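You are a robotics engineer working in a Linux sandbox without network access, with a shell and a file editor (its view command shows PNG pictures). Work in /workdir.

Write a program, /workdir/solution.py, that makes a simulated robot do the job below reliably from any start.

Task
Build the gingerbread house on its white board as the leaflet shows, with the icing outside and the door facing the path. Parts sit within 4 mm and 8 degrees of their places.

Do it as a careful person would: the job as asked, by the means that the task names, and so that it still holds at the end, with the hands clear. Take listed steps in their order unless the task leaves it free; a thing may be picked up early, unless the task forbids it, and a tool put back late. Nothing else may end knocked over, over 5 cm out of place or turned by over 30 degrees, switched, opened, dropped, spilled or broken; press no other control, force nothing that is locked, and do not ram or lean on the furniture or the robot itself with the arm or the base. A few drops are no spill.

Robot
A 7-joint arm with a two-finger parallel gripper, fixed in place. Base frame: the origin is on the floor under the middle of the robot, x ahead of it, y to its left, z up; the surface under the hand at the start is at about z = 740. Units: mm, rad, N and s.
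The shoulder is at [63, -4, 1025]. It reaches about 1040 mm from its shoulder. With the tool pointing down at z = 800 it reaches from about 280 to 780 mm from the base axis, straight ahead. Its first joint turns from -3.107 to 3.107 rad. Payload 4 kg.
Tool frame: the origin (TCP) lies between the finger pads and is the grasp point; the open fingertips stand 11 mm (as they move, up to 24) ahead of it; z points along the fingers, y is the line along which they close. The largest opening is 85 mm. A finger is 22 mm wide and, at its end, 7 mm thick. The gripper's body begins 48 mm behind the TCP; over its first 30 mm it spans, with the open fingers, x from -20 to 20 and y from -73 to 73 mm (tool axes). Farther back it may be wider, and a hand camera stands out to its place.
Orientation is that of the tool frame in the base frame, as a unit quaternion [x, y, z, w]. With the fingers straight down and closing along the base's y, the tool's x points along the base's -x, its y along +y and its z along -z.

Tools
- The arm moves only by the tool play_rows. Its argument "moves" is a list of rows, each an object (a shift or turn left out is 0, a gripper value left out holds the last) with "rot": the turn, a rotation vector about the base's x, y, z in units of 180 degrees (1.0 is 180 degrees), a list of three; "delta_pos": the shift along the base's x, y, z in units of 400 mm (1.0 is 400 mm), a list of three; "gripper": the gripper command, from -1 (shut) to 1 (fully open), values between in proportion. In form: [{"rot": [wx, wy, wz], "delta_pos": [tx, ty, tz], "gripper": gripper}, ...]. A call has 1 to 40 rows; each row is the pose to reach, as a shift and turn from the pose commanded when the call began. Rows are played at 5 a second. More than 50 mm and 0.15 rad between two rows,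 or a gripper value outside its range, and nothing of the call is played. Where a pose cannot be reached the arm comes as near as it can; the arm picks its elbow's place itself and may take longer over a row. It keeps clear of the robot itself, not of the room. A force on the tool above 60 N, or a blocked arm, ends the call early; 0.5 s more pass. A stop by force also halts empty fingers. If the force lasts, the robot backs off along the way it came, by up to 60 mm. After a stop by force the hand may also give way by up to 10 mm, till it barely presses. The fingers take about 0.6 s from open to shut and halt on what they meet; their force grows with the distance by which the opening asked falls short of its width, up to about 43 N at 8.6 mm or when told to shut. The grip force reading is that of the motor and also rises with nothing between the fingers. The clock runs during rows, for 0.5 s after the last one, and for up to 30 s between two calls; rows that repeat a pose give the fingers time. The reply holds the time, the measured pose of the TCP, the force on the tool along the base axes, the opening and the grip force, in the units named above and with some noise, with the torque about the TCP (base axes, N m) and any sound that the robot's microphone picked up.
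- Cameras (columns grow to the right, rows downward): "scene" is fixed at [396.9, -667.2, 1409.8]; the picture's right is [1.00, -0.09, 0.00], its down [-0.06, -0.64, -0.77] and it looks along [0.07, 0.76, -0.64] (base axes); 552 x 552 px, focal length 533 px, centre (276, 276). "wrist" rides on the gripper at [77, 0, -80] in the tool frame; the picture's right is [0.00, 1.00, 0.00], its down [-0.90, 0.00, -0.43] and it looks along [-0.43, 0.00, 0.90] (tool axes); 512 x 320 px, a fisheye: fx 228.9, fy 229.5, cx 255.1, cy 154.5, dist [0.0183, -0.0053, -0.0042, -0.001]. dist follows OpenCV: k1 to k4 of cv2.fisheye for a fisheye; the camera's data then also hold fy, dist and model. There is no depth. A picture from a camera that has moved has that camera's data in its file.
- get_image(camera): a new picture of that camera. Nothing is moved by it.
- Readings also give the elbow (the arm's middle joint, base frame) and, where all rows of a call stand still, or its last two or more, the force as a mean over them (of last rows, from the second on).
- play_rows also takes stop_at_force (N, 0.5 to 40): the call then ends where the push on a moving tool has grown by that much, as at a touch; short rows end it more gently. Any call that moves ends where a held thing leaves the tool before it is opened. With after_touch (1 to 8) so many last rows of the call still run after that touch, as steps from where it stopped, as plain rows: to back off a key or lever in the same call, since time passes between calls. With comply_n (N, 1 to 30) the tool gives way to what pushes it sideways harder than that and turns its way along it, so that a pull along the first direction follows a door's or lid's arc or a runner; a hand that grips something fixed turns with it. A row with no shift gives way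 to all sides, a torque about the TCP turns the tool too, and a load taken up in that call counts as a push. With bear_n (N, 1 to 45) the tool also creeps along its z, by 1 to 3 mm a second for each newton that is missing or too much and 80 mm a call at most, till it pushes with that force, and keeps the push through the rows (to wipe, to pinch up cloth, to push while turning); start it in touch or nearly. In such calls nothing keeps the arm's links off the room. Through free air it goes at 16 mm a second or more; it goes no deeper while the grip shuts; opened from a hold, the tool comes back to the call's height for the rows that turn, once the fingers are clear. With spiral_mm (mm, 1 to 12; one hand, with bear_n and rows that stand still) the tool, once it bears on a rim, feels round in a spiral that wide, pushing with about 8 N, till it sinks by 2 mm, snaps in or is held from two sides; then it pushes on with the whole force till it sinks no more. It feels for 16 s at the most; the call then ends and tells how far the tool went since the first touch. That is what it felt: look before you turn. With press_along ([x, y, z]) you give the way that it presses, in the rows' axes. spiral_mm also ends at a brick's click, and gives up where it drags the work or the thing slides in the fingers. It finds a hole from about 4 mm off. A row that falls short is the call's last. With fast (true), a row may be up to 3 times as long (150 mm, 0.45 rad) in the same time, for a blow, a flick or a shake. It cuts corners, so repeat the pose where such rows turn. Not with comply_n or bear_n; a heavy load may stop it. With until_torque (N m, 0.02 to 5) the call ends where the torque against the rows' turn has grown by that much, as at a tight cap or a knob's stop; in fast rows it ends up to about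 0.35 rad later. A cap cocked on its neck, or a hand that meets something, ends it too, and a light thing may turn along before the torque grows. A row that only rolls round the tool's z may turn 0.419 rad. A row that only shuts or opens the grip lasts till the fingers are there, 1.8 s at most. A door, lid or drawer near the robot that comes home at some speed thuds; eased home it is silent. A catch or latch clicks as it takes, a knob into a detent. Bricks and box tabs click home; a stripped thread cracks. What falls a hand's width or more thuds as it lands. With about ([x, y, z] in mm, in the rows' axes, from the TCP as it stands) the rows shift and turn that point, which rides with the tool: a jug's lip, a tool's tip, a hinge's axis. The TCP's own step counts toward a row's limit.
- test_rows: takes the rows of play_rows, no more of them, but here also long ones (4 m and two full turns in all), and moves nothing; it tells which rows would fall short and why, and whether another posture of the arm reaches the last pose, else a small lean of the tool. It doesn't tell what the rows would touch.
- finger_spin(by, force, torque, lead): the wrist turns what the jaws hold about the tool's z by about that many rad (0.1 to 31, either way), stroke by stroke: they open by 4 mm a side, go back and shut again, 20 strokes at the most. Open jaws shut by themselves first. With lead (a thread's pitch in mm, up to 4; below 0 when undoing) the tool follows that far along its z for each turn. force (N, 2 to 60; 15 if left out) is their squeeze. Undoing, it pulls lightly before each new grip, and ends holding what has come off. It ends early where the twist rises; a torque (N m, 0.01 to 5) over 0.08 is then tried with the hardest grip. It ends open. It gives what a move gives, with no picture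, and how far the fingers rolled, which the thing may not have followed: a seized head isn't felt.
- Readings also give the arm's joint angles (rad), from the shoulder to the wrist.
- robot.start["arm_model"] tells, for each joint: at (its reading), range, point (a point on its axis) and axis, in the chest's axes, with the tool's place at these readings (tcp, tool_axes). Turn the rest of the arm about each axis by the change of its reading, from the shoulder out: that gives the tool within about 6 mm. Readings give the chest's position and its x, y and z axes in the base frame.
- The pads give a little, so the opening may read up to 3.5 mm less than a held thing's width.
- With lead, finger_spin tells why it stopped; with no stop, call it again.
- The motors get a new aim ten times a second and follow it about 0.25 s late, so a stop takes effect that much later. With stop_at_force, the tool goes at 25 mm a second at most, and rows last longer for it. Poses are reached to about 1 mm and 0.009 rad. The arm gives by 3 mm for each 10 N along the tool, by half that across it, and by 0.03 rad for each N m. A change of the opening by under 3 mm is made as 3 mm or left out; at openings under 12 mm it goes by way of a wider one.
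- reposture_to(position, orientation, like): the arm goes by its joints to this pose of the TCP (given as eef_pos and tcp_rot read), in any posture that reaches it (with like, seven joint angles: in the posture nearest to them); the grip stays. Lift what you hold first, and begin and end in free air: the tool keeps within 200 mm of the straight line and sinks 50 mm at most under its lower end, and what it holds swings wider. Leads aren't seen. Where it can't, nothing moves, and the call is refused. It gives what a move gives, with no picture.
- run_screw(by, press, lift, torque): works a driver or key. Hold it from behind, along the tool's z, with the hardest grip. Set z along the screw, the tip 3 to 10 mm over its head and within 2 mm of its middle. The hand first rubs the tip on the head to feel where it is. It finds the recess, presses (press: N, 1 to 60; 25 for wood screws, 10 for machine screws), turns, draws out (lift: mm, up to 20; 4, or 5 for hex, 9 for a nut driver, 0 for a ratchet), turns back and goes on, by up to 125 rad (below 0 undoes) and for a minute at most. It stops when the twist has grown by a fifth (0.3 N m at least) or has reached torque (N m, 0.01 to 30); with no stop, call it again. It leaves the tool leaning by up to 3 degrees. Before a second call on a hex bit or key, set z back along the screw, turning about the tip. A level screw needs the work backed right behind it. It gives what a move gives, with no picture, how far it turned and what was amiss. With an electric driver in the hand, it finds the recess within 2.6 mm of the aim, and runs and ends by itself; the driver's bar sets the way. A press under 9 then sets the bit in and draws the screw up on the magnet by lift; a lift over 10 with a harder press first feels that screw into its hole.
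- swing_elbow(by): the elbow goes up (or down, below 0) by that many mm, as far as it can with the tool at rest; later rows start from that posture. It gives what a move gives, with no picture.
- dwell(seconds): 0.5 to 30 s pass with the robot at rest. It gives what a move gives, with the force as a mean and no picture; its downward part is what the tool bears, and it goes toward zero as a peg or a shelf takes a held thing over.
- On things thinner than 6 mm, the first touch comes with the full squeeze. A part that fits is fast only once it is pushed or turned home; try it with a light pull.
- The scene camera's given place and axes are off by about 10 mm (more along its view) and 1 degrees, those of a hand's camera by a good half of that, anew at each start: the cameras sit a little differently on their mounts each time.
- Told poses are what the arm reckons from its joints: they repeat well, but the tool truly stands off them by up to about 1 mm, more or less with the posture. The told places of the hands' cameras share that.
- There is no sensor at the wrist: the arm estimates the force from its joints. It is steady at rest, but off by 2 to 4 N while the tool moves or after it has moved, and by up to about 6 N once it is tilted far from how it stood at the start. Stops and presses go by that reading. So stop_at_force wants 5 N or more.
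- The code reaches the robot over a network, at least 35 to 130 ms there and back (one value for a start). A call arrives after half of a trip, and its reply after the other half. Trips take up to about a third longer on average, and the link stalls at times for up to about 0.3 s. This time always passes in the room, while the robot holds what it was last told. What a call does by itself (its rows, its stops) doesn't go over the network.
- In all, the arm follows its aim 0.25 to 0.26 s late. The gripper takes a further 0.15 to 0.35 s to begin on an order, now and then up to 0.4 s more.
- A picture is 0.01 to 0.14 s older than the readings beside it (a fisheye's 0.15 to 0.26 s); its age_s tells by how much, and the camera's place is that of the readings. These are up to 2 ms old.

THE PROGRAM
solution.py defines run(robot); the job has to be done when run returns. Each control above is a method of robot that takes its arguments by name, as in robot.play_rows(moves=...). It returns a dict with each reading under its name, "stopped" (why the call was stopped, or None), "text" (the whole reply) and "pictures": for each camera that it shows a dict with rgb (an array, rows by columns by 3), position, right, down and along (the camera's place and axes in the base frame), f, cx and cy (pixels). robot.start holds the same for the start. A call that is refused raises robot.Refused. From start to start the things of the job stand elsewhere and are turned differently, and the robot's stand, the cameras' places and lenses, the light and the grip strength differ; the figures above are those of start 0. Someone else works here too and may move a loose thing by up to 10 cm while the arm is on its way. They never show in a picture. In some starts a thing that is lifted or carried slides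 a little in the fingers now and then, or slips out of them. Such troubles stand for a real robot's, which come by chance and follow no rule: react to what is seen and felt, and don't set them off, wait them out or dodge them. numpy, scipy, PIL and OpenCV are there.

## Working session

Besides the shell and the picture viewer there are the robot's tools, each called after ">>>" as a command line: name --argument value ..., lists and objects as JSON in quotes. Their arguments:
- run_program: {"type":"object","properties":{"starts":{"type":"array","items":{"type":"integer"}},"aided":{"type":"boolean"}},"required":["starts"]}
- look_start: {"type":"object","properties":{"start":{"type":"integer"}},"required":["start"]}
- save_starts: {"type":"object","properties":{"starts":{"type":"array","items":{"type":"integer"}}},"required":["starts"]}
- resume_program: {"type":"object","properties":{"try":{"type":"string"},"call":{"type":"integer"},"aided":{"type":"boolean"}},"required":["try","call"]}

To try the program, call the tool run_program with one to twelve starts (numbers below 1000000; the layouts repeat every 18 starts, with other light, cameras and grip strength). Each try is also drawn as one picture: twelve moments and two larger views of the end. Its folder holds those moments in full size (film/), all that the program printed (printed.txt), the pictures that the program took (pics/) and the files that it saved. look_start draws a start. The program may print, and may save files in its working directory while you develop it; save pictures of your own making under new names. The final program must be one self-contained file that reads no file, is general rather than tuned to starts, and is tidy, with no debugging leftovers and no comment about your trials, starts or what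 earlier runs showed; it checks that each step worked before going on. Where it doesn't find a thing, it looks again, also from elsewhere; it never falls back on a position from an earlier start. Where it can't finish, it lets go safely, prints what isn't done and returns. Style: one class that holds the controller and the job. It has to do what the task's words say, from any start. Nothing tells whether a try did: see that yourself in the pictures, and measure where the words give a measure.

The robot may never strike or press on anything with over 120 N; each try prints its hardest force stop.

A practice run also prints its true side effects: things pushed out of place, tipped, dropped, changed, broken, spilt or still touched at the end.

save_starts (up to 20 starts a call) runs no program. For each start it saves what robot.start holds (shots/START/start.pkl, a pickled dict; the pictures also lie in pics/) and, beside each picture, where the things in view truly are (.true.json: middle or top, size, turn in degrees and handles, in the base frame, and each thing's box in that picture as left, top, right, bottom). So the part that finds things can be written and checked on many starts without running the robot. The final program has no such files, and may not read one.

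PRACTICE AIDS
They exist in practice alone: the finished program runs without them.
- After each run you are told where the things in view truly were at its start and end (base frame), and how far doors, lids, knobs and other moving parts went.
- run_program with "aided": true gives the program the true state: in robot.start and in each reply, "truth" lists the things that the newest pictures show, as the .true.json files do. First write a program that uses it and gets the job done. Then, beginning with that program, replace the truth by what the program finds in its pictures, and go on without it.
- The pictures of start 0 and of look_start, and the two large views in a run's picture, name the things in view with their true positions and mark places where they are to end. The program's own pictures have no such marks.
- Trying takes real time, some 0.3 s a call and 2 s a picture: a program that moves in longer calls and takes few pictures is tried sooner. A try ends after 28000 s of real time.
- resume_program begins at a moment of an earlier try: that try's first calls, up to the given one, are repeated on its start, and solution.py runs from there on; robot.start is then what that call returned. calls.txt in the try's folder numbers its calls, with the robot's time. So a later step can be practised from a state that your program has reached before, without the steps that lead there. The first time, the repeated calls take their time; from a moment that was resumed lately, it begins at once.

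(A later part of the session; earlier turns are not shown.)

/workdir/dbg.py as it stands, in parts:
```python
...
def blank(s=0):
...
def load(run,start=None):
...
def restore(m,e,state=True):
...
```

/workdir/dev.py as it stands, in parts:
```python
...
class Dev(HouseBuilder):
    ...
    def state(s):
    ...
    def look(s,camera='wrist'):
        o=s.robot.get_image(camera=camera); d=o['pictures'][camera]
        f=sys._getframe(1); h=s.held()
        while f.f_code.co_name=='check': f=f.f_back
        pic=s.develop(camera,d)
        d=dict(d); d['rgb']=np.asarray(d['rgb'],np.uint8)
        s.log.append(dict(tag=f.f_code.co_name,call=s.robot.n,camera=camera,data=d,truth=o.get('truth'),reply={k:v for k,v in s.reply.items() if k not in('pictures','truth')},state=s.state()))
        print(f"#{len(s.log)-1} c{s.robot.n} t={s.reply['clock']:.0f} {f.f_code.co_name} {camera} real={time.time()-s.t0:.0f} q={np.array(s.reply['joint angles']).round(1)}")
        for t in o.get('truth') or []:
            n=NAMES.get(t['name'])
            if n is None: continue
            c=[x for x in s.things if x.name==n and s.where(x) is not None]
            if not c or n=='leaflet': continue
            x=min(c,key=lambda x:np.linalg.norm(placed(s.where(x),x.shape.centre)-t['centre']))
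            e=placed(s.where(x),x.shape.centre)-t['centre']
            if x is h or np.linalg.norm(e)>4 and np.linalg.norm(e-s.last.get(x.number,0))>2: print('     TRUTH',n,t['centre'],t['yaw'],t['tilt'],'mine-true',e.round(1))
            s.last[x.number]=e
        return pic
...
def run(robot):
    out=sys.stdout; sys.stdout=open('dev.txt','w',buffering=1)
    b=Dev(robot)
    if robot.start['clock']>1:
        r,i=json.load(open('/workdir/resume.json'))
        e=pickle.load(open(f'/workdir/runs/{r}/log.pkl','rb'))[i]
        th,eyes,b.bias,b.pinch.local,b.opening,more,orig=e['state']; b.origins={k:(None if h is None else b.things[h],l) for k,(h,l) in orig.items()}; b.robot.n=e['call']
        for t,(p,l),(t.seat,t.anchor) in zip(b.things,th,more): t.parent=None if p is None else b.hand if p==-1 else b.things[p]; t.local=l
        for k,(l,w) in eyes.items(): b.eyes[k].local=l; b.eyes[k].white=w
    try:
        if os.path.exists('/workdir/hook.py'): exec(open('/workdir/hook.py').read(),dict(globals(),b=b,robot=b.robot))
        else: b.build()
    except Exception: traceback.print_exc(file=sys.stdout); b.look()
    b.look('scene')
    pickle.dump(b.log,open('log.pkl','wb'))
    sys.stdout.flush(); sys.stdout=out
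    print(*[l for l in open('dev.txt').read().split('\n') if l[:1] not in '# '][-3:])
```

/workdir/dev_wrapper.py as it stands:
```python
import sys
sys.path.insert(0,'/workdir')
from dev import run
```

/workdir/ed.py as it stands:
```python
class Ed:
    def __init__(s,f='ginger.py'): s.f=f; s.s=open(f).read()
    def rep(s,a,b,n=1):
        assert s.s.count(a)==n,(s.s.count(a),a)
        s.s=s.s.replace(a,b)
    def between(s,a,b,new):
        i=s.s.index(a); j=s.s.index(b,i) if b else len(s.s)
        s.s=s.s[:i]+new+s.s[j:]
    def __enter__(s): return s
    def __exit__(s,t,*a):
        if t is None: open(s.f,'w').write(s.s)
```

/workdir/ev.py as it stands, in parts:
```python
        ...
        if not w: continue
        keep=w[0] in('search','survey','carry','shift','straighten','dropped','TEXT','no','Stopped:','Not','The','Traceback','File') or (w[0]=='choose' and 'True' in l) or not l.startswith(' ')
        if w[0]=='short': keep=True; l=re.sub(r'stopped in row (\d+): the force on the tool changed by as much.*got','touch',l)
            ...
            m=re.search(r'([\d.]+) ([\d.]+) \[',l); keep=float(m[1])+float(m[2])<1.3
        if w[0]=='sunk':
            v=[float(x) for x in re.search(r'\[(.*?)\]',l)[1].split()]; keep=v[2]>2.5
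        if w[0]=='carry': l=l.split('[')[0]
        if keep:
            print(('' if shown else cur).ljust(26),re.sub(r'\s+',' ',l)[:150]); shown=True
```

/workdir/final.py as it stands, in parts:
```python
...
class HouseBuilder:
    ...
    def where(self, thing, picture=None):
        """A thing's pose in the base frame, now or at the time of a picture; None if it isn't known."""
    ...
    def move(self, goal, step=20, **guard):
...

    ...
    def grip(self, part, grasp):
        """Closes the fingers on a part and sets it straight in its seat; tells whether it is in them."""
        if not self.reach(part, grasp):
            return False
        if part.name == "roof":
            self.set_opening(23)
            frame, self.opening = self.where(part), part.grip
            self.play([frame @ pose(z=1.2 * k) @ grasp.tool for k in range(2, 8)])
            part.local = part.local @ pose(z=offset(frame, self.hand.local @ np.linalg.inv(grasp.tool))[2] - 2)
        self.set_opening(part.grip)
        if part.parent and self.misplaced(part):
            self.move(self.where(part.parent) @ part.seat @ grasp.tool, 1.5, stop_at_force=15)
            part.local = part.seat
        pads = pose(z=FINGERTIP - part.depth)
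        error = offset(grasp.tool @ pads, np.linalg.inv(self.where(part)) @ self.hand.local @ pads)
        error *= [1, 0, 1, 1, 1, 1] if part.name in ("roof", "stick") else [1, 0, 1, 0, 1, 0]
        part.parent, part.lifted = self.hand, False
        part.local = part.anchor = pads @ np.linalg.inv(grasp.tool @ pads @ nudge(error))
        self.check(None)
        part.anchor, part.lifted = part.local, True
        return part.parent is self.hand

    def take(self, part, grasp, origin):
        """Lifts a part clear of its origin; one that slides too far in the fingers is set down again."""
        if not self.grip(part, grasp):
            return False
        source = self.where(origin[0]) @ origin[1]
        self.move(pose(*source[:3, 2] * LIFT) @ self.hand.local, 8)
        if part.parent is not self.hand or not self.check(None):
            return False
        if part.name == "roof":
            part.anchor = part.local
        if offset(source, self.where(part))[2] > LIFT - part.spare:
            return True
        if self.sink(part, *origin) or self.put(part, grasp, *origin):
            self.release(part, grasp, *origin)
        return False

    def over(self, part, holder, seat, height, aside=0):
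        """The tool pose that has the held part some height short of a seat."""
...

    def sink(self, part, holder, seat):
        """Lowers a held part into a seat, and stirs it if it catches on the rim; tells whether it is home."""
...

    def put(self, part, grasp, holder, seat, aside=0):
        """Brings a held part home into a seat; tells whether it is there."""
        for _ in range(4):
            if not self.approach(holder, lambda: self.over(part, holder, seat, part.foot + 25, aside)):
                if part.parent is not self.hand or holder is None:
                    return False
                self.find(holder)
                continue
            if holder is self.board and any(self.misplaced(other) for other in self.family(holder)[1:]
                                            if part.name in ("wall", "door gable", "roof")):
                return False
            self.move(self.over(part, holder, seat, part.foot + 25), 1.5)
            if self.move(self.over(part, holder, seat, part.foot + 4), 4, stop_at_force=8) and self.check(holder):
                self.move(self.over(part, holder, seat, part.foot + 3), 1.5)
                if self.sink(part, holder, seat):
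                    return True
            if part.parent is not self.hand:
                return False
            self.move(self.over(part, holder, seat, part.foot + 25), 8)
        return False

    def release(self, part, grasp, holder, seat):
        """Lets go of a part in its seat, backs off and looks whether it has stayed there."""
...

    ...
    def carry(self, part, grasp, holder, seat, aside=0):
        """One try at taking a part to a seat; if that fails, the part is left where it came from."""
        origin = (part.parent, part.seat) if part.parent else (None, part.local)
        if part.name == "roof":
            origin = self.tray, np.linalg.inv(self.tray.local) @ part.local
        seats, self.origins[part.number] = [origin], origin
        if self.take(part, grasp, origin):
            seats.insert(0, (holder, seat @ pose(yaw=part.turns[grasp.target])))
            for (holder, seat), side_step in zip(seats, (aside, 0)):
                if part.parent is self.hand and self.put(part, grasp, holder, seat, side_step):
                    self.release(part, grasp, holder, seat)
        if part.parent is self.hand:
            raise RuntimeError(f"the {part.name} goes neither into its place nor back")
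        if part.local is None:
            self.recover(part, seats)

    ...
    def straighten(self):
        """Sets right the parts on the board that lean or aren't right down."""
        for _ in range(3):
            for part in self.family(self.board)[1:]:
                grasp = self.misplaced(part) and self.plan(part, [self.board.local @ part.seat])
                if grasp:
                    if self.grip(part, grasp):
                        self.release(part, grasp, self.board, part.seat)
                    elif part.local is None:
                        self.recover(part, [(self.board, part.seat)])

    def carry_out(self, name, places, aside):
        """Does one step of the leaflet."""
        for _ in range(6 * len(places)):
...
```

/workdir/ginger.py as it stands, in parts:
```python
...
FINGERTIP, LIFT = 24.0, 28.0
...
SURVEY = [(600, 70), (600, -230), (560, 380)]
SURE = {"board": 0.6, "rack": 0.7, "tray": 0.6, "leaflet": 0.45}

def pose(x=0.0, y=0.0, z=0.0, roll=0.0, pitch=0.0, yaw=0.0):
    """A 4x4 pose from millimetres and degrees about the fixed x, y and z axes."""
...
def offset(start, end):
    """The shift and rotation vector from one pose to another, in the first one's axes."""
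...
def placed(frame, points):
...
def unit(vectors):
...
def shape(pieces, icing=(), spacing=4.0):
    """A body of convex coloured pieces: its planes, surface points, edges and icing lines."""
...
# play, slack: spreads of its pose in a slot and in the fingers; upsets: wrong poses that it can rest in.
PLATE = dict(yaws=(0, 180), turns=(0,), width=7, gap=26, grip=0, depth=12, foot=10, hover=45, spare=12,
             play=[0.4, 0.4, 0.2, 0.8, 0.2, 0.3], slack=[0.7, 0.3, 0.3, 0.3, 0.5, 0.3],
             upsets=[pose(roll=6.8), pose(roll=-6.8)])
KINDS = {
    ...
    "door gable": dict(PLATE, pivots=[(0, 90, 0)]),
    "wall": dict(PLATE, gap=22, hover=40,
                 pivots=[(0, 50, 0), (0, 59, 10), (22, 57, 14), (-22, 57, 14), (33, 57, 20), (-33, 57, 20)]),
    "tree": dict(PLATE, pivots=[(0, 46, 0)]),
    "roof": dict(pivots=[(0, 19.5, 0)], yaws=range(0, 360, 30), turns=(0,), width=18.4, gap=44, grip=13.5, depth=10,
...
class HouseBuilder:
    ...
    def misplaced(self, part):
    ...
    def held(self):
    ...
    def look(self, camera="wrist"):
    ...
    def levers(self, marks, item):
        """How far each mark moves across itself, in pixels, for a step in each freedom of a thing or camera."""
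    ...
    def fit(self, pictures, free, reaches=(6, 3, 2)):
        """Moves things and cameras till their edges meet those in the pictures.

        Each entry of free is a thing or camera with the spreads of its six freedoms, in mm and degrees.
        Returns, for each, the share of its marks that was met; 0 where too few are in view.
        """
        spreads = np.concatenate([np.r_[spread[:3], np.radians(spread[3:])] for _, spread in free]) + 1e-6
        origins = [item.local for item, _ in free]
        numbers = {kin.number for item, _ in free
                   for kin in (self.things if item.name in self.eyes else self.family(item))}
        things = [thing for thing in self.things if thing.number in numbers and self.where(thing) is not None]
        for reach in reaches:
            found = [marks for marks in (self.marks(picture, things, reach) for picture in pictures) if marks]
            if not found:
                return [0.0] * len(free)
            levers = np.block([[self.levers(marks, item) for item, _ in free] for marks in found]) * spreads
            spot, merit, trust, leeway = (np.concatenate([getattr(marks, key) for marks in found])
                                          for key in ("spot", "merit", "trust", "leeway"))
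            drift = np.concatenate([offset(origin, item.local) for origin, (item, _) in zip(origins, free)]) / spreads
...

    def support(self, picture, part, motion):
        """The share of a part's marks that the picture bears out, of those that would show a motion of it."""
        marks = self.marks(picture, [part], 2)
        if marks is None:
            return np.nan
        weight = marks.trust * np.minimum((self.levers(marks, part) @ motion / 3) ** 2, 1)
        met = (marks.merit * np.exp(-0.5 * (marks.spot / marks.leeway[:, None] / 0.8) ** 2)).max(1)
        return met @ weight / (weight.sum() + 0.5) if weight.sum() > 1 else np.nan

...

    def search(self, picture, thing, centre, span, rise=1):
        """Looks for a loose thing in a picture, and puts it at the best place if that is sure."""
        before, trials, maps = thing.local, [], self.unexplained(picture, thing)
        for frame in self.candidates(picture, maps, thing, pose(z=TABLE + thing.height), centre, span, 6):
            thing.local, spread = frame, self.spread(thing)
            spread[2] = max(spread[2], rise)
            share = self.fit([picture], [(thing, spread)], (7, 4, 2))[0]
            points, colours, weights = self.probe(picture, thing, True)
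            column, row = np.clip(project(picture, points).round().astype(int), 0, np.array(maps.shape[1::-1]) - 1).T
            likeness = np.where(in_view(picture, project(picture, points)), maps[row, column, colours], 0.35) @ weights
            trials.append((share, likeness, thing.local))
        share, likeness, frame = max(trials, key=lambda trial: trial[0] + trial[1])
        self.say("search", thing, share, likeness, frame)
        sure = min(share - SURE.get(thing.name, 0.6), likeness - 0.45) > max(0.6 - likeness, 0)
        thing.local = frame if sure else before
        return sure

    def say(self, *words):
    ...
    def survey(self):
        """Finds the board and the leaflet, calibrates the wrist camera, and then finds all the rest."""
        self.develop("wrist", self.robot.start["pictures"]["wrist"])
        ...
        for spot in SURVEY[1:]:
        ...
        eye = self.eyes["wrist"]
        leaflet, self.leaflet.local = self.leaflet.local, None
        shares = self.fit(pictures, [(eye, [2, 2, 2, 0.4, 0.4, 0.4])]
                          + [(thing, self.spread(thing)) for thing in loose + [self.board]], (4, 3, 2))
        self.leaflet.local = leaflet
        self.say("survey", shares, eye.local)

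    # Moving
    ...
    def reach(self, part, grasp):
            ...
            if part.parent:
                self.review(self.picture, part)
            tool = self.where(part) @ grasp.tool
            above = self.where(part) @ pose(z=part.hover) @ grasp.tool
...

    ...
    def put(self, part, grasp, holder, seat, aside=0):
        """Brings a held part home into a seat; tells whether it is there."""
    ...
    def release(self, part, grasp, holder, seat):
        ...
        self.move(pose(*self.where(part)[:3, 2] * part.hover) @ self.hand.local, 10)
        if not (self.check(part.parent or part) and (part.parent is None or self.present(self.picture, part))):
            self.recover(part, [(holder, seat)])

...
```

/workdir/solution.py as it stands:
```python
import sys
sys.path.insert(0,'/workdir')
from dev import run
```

View /workdir/v/a.png

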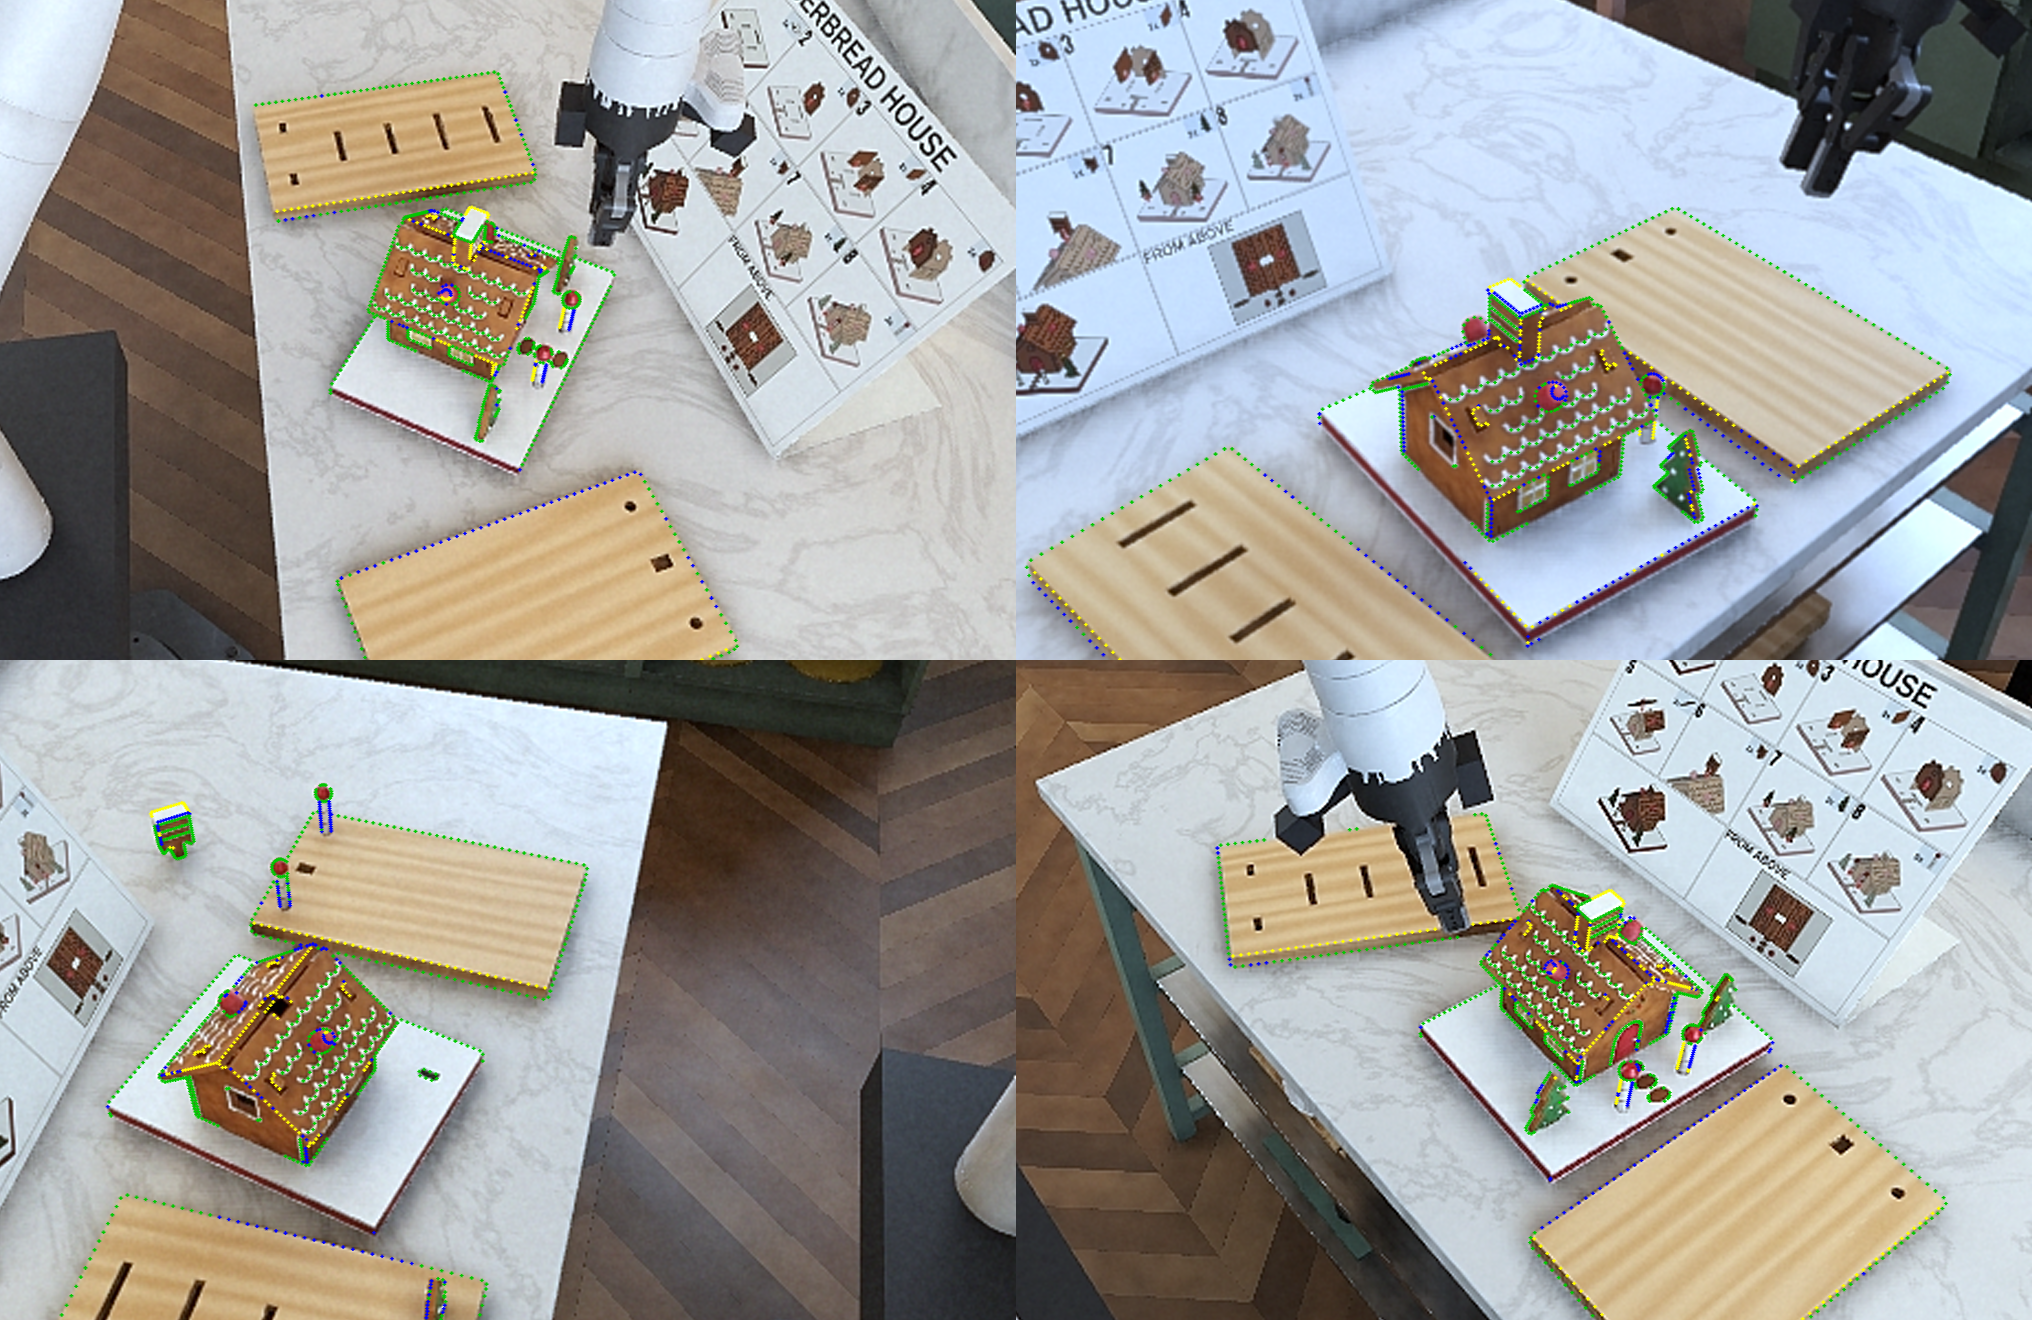

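```bash
cd /workdir && cp ginger.py old/ginger_v4.py && cat > e1.py <<'E'
from ed import Ed
with Ed() as e:
    e.rep('''        numbers = {kin.number for item, _ in free
                   for kin in (self.things if item.name in self.eyes else self.family(item))}
''','''        numbers = {kin.number for item, _ in free for kin in self.family(item) if item.name not in self.eyes}
        if free[0][0].name in self.eyes:
            numbers |= {thing.number for thing in self.things if thing is not self.leaflet}
''')
    e.between('    def support(self','    def search(self','''    def support(self, pictures, part, others):
        """The share of a part's marks that the pictures bear out, of those that would tell other poses from its own."""
        motions, met, total = np.array([offset(part.anchor, other) for other in others]).T, 0, 0
        for marks in filter(None, (self.marks(picture, [part], 2) for picture in pictures)):
            weight = marks.trust * np.minimum((self.levers(marks, part) @ motions / 4) ** 2, 1).mean(1)
            met += weight @ (marks.merit * np.exp(-0.5 * (marks.spot / marks.leeway[:, None] / 0.8) ** 2)).max(1)
            total += weight.sum()
        return met / (total + 1) if total > (2 if part.parent is self.hand else 7) else np.nan

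    def choose(self, pictures, part, others, spread, *extra):
        """Moves a part's anchor to one of some other poses, if the pictures clearly speak for that."""
        trials, before = [], [item.local for item, _ in extra]
        for start in [part.anchor] + others:
            part.local = start
            self.fit(pictures, [(part, np.hypot(spread, ASTRAY) if trials else spread), *extra],
                     (7, 4, 2) if part.name == "roof" else (5, 3, 2))
            trials.append((self.support(pictures, part, others), part.local))
            for (item, _), local in zip(extra, before):
                item.local = local
            if not trials[0][0] < 0.6:
                break
        share, local = max(trials, key=lambda trial: np.nan_to_num(trial[0]))
        moved = share > max(trials[0][0] + 0.2, 0.42) and np.isfinite(trials[0][0])
        self.say("choose", part, [trial[0] for trial in trials], moved, offset(part.anchor, local))
        part.local = part.anchor = local if moved else part.anchor

    def review(self, pictures, part):
        """Finds how a part stands in its seat: it may lean, or not be right down."""
        self.choose(pictures, part, [part.seat @ upset for upset in [np.eye(4)] + part.upsets], part.play)

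    def present(self, part):
        """Tells whether the last picture, and one from the side, show a part at its seat."""
        pictures = [self.picture] + self.side_view()
        for other in self.family(part.parent)[1:]:
            self.review(pictures, other)
        share, likeness = self.fit([self.picture], [(part, part.play)], (5, 3, 2))[0], self.likeness(self.picture, part)
        self.say("present", part, share, likeness, offset(part.seat, part.local))
        part.local = part.anchor
        return share + likeness > 1

    def track(self, picture, thing, reaches=(8, 4, 2)):
        """Refines the pose of a loose thing and its parts; if the picture doesn't show it there, says so."""
        family = self.family(thing)
        before = [(kin.local, kin.anchor) for kin in family]
        share = self.fit([picture], [(thing, self.spread(thing))], reaches)[0]
        for part in family[1:] if share > 0.3 else []:
            anchor = part.anchor
            if self.misplaced(part) or self.support([picture], part, [part.seat @ upset for upset in part.upsets]) < 0.35:
                self.review([picture], part)
            if part.anchor is not anchor:
                share = self.fit([picture], [(thing, self.spread(thing))], (4, 2))[0]
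        likeness = self.likeness(picture, thing)
        self.say("track", thing, share, likeness, offset(before[0][0], thing.local))
        if (share > 0.5 or likeness > 0.93) and likeness > 0.35 and share + likeness > 1.05:
            return True
        for kin, poses in zip(family, before):
            kin.local, kin.anchor = poses
        return False

    def side_view(self):
        """A picture of the scene camera, lined up with the things on the table; none if that fails."""
        picture, eye = self.look("scene"), self.eyes["scene"]
        for spread, reaches in (([2, 2, 2, 0.1, 0.1, 0.1], (3, 2)), ([10, 10, 15, 1, 1, 1], (24, 14, 8, 4, 2, 2))):
            share = self.fit([picture], [(eye, spread)], reaches)[0]
            self.say("side", share, eye.local)
            if share > 0.62:
                return [picture]
            eye.local = np.eye(4)
        return []

    def check_hold(self, part):
        """Finds how a part lies in the fingers; it may have slid, and swung if it is held off its middle."""
        fall, spread = unit(-self.picture.tool[2, :3] * [1, 0, 1]), np.array(part.slack)
        self.pinch.local = pose(y=0.33 * max(self.reply["gripper_force"], 0) ** (2 / 3))
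        pinch = self.pinch, [0, 1, 0, 0, 0, 0]
        if part.lifted:
            pads = pose(z=FINGERTIP - part.depth)
            lever = np.cross(placed(part.anchor, part.shape.centre) - pads[:3, 3], fall)[1]
            slides = [pose(*fall * length) @ pads @ pose(pitch=turn) @ np.linalg.inv(pads) @ part.anchor
                      for length in (4, 8, 13, 19, 26) for turn in {0, 7 * np.sign(lever) * (abs(lever) > 15)}]
            self.choose([self.picture] + self.side_view(), part, slides, spread + 0.5 * (spread > 0), pinch)
            spread[:3] = np.hypot(spread[:3] / 2, 1.5 * fall @ part.anchor[:3, :3])
        self.fit([self.picture], [(part, spread), pinch], (7, 4, 2) if part.name == "roof" else (5, 3, 2))

    def check(self, loose):
        """Takes a picture; tells whether a held part is still held, and a loose thing still in its place."""
        self.picture, part = self.look(), self.held()
        if part and self.reply["finger_gap"] < part.width - 3.3:
            self.say("dropped", part)
            part.parent = part.local = None
            return False
        found = loose is None or self.track(self.picture, loose)
        if part:
            self.check_hold(part)
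        return found

''')
    e.rep('''        leaflet, self.leaflet.local = self.leaflet.local, None
        shares = self.fit(pictures, [(eye, [2, 2, 2, 0.4, 0.4, 0.4])]
                          + [(thing, self.spread(thing)) for thing in loose + [self.board]], (4, 3, 2))
        self.leaflet.local = leaflet
        self.say("survey", shares, eye.local)
''','''        self.fit(pictures, [(eye, [2, 2, 2, 0.4, 0.4, 0.4])]
                 + [(thing, self.spread(thing)) for thing in loose + [self.board]], (4, 3, 2))
        self.say("survey", eye.local)
''')
    e.rep('''                self.review(self.picture, part)
            tool =''','''                self.review([self.picture], part)
                self.fit([self.picture], [(part, part.play)], (5, 3, 2))
            tool =''')
    e.rep("self.present(self.picture, part)","self.present(part)",2)
    e.rep('''SURE = {''','''ASTRAY = [2, 0, 2, 0, 3, 0]
SURE = {''')
    e.rep('''    "wall": dict(PLATE, gap=22, hover=40,
''','''    "wall": dict(PLATE, gap=22, hover=40, upsets=ASKEW,
''')
    e.rep('''    "tree": dict(PLATE, pivots=[(0, 46, 0)]),''','''    "tree": dict(PLATE, pivots=[(0, 46, 0)], upsets=[pose(z=6)]),''')
    e.rep('''             upsets=[pose(roll=6.8), pose(roll=-6.8)])''','''             upsets=[pose(roll=6.8), pose(roll=-6.8)] + ASKEW)''')
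    e.rep('''PLATE = dict(''','''ASKEW = [pose(z=6), pose(4, 0, 6.5, pitch=-8), pose(-4, 0, 6.5, pitch=8)]
PLATE = dict(''')
E
python e1.py; python - <<'E'
from dbg import *
import re
m=blank(0)
for r,s,i in ((19,12,24),(19,12,30),(21,25,31),(21,25,33)):
    L=load(r,s); e=L[i]; restore(m,e)
    for t in e['truth']:
        if t['name']=='gingerbread wall': print(r,s,i,placed(np.linalg.inv(m.board.local),np.array(t['centre'],float)).round(1),t)
E
```

```text
19 12 24 [ 192.1 -251.4   23.3] {'name': 'gingerbread wall', 'centre': [552.0, 414.0, 783.0], 'size': [98.0, 7.0, 73.0], 'yaw': -102.0, 'tilt': 0, 'foot_top_z': [746.0, 819.0]}
19 12 24 [50.3 18.2 33.5] {'name': 'gingerbread wall', 'centre': [628.0, 119.0, 793.0], 'size': [98.0, 7.0, 73.0], 'yaw': -105.0, 'tilt': 8, 'foot_top_z': [750.0, 836.0]}
19 12 30 [ 193.1 -250.8   23.3] {'name': 'gingerbread wall', 'centre': [552.0, 414.0, 783.0], 'size': [98.0, 7.0, 73.0], 'yaw': -102.0, 'tilt': 0, 'foot_top_z': [746.0, 819.0]}
19 12 30 [50.5 13.2 34.3] {'name': 'gingerbread wall', 'centre': [629.0, 124.0, 794.0], 'size': [98.0, 7.0, 73.0], 'yaw': -104.0, 'tilt': 8, 'foot_top_z': [750.0, 837.0]}
21 25 31 [51.1 10.9 34.5] {'name': 'gingerbread wall', 'centre': [589.0, 126.0, 794.0], 'size': [98.0, 7.0, 73.0], 'yaw': 82.0, 'tilt': 9, 'foot_top_z': [750.0, 837.0]}
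21 25 31 [-50.8  18.7  27. ] {'name': 'gingerbread wall', 'centre': [489.0, 147.0, 787.0], 'size': [98.0, 7.0, 73.0], 'yaw': -97.0, 'tilt': 0, 'foot_top_z': [750.0, 823.0]}
21 25 33 [51.2 10.9 34.9] {'name': 'gingerbread wall', 'centre': [589.0, 126.0, 794.0], 'size': [98.0, 7.0, 73.0], 'yaw': 82.0, 'tilt': 9, 'foot_top_z': [750.0, 837.0]}
21 25 33 [-50.6  18.8  27.5] {'name': 'gingerbread wall', 'centre': [489.0, 147.0, 787.0], 'size': [98.0, 7.0, 73.0], 'yaw': -97.0, 'tilt': 0, 'foot_top_z': [750.0, 823.0]}
```

```bash
cd /workdir && cat > e1.py <<'E'
from ed import Ed
with Ed() as e:
    e.rep("pose(4, 0, 6.5, pitch=-8), pose(-4, 0, 6.5, pitch=8)","pose(7, 0, 6.5, pitch=-8), pose(-7, 0, 6.5, pitch=8)")
    e.rep('''        if part.parent and self.misplaced(part):
            self.move(''','''        if part.parent and self.misplaced(part) and offset(part.seat, part.anchor)[2] < 3.5:
            self.move(''')
    e.rep('''                    if self.grip(part, grasp):
                        self.release(part, grasp, self.board, part.seat)
                    elif part.local is None:
''','''                    if self.grip(part, grasp):
                        if offset(self.board.local @ part.seat, self.where(part))[2] > 3.5:
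                            self.move(self.over(part, self.board, part.seat, part.foot + 3), 1.5, stop_at_force=15)
                            self.sink(part, self.board, part.seat)
                        self.release(part, grasp, self.board, part.seat)
                    elif part.local is None:
''')
    e.rep("def put(self, part, grasp, holder, seat, aside=0):","def put(self, part, holder, seat, aside=0):")
    e.rep("self.put(part, grasp, *origin)","self.put(part, *origin)")
    e.rep("self.put(part, grasp, holder, seat, side_step)","self.put(part, holder, seat, side_step)")
    e.rep('''            if holder is self.board and any(self.misplaced(other) for other in self.family(holder)[1:]
                                            if part.name in ("wall", "door gable", "roof")):''','''            if holder is self.board and part.name in ("wall", "door gable", "roof") and any(
                    self.misplaced(other) for other in self.family(holder)[1:]):''')
with Ed('dev.py') as e:
    e.rep("        for t in o.get('truth') or []:","        for t in camera=='wrist' and o.get('truth') or []:")
    e.rep("print(f\"#{len(s.log)-1}","if camera=='wrist' or f.f_code.co_name!='side_view': print(f\"#{len(s.log)-1}")
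    e.rep("state=s.state()))","state=s.state(),lifted=getattr(h,'lifted',False)))")
    e.rep("        for k,(l,w) in eyes.items(): b.eyes[k].local=l; b.eyes[k].white=w","        for k,(l,w) in eyes.items(): b.eyes[k].local=l; b.eyes[k].white=w\n        for t in b.parts: t.lifted=True")
with Ed('ev.py') as e:
    e.rep("        if w[0]=='sunk':","        if w[0]=='side': keep=float(w[1])<0.7; l=l.split('[')[0]\n        if w[0]=='sunk':")
    e.rep("'survey',","")
    e.rep("        if w[0]=='carry': l=l.split('[')[0]","        if w[0]=='carry': l=l.split('[')[0]\n        if w[0]=='search' and int(cur[1:].split()[0])<7: keep=False")
E
python e1.py; cat > t35.py <<'E'
from dbg import *
m=blank(0)
# offline smoke test on logged wrist pictures
for r,s,idx in ((21,25,(27,28,33,34)),(21,31,(37,69)),(21,19,(7,9,34,97,167)),(21,27,(57,76)),(19,12,(24,30))):
    L=load(r,s)
    for i in idx:
        p=restore(m,L[i]); print(r,s,i,L[i]['tag'])
        m.look=lambda c='wrist':p; m.side_view=lambda:[]
        for t in m.parts: t.lifted=True
        m.check(m.chimney if i==76 else m.rack if i in(7,) else m.board if L[i]['tag']!='take' else None)
E
python t35.py | cut -c1-160
```

```text
21 25 27 take
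   choose wall [0.24 0.3  0.27 0.28 0.23 0.31 0.58 0.27 0.47 0.45 0.43] True [-10.22  -1.71 -18.39  -1.36   7.57  -0.09]
21 25 28 approach
   track board 0.93 0.69 [ 0.08 -0.31  0.02 -0.01  0.05  0.16]
   choose wall [0.04 0.28 0.32 0.31 0.4  0.37 0.55 0.36 0.76 0.65 0.45] True [ -9.82  -1.13 -20.87  -0.84   8.62   0.11]
21 25 33 approach
   track board 0.47 0.07 [ 0.07 -0.68  0.    0.    0.   -0.  ]
21 25 34 reach
   track board 0.48 0.07 [ 2.98  4.1  -0.07 -0.   -0.    1.9 ]
21 31 37 approach
   track board 0.94 0.66 [-0.32 -0.46 -0.47 -0.09  0.01  0.04]
   choose door gable [0.45 0.57 0.57 0.41 0.31 0.3 ] False [-1.38  0.31 -4.93 -0.16 -0.17 -0.5 ]
21 31 69 put
   track board 0.82 0.76 [-0.23  0.16  0.06  0.01 -0.01  0.05]
   choose chimney [0.79] False [ 0.55 -0.6  -0.22 -0.86 -0.28 -0.13]
21 19 7 reach
   choose tree [0.31 0.47 0.46] False [ 0.41  0.13 -4.66 -0.1  -0.35 -0.01]
   choose tree [nan] False [ 0.09  0.72 -0.27 -2.22 -0.01 -0.01]
   track rack 0.69 0.80 [ 0.16 -0.21  0.07  0.03  0.07 -0.03]
21 19 9 take
   choose window gable [0.3  0.36 0.44 0.73 0.73 0.59] True [ -1.35  -0.25 -17.76  -0.25   0.28   0.5 ]
21 19 34 approach
   track board 0.87 0.68 [-0.65  0.34 -0.3   0.04 -0.08 -0.03]
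   choose wall [0.55 0.53 0.18 0.12 0.21 0.13 0.13 0.15 0.07 0.1  0.07] False [-0.8   0.49 -0.26 -0.15  0.28 -0.3 ]
21 19 97 take
   choose wall [0.22 0.24 0.69 0.39 0.68 0.72 0.69 0.76 0.33 0.46 0.26] True [ -0.21   1.01 -16.78   0.8   -0.45  -0.46]
21 19 167 approach
   choose window gable [0.46 0.49 0.17 0.49 0.24 0.28 0.11] False [ 0.47  0.19 -4.35 -1.36 -0.81 -0.05]
   track board 0.89 0.76 [-0.66  0.13  0.55  0.05 -0.21  0.17]
   choose wall [0.35 0.49 0.3  0.51 0.07 0.28 0.07 0.08 0.06 0.08 0.23] False [-2.17  0.1  -6.65 -0.43  1.89  0.12]
21 27 57 approach
   track board 0.95 0.58 [ 0.01  0.81  0.68  0.02 -0.01 -0.03]
   choose roof [0.78] False [-0.07 -0.05 -0.22 -0.19 -0.12  0.04]
21 27 76 approach
   track chimney 0.36 0.98 [-0.06 -0.1   0.   -0.   -0.    1.35]
19 12 24 approach
   choose window gable [0.8] False [-0.08 -0.17 -0.05 -0.08 -0.03  0.18]
   choose wall [0.31 0.86 0.86 0.85 0.85] True [-3.21 -0.29  4.42  0.28  6.88 -0.14]
   track board 0.97 0.71 [ 0.1   0.27  0.03  0.1  -0.06 -0.25]
19 12 30 reach
   track board 0.88 0.44 [-1.57  2.19  0.04 -0.    0.01 -0.09]
```

```bash
cd /workdir && cp dev_wrapper.py solution.py && ls hook.py
```

```text
ls: cannot access 'hook.py': No such file or directory
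```

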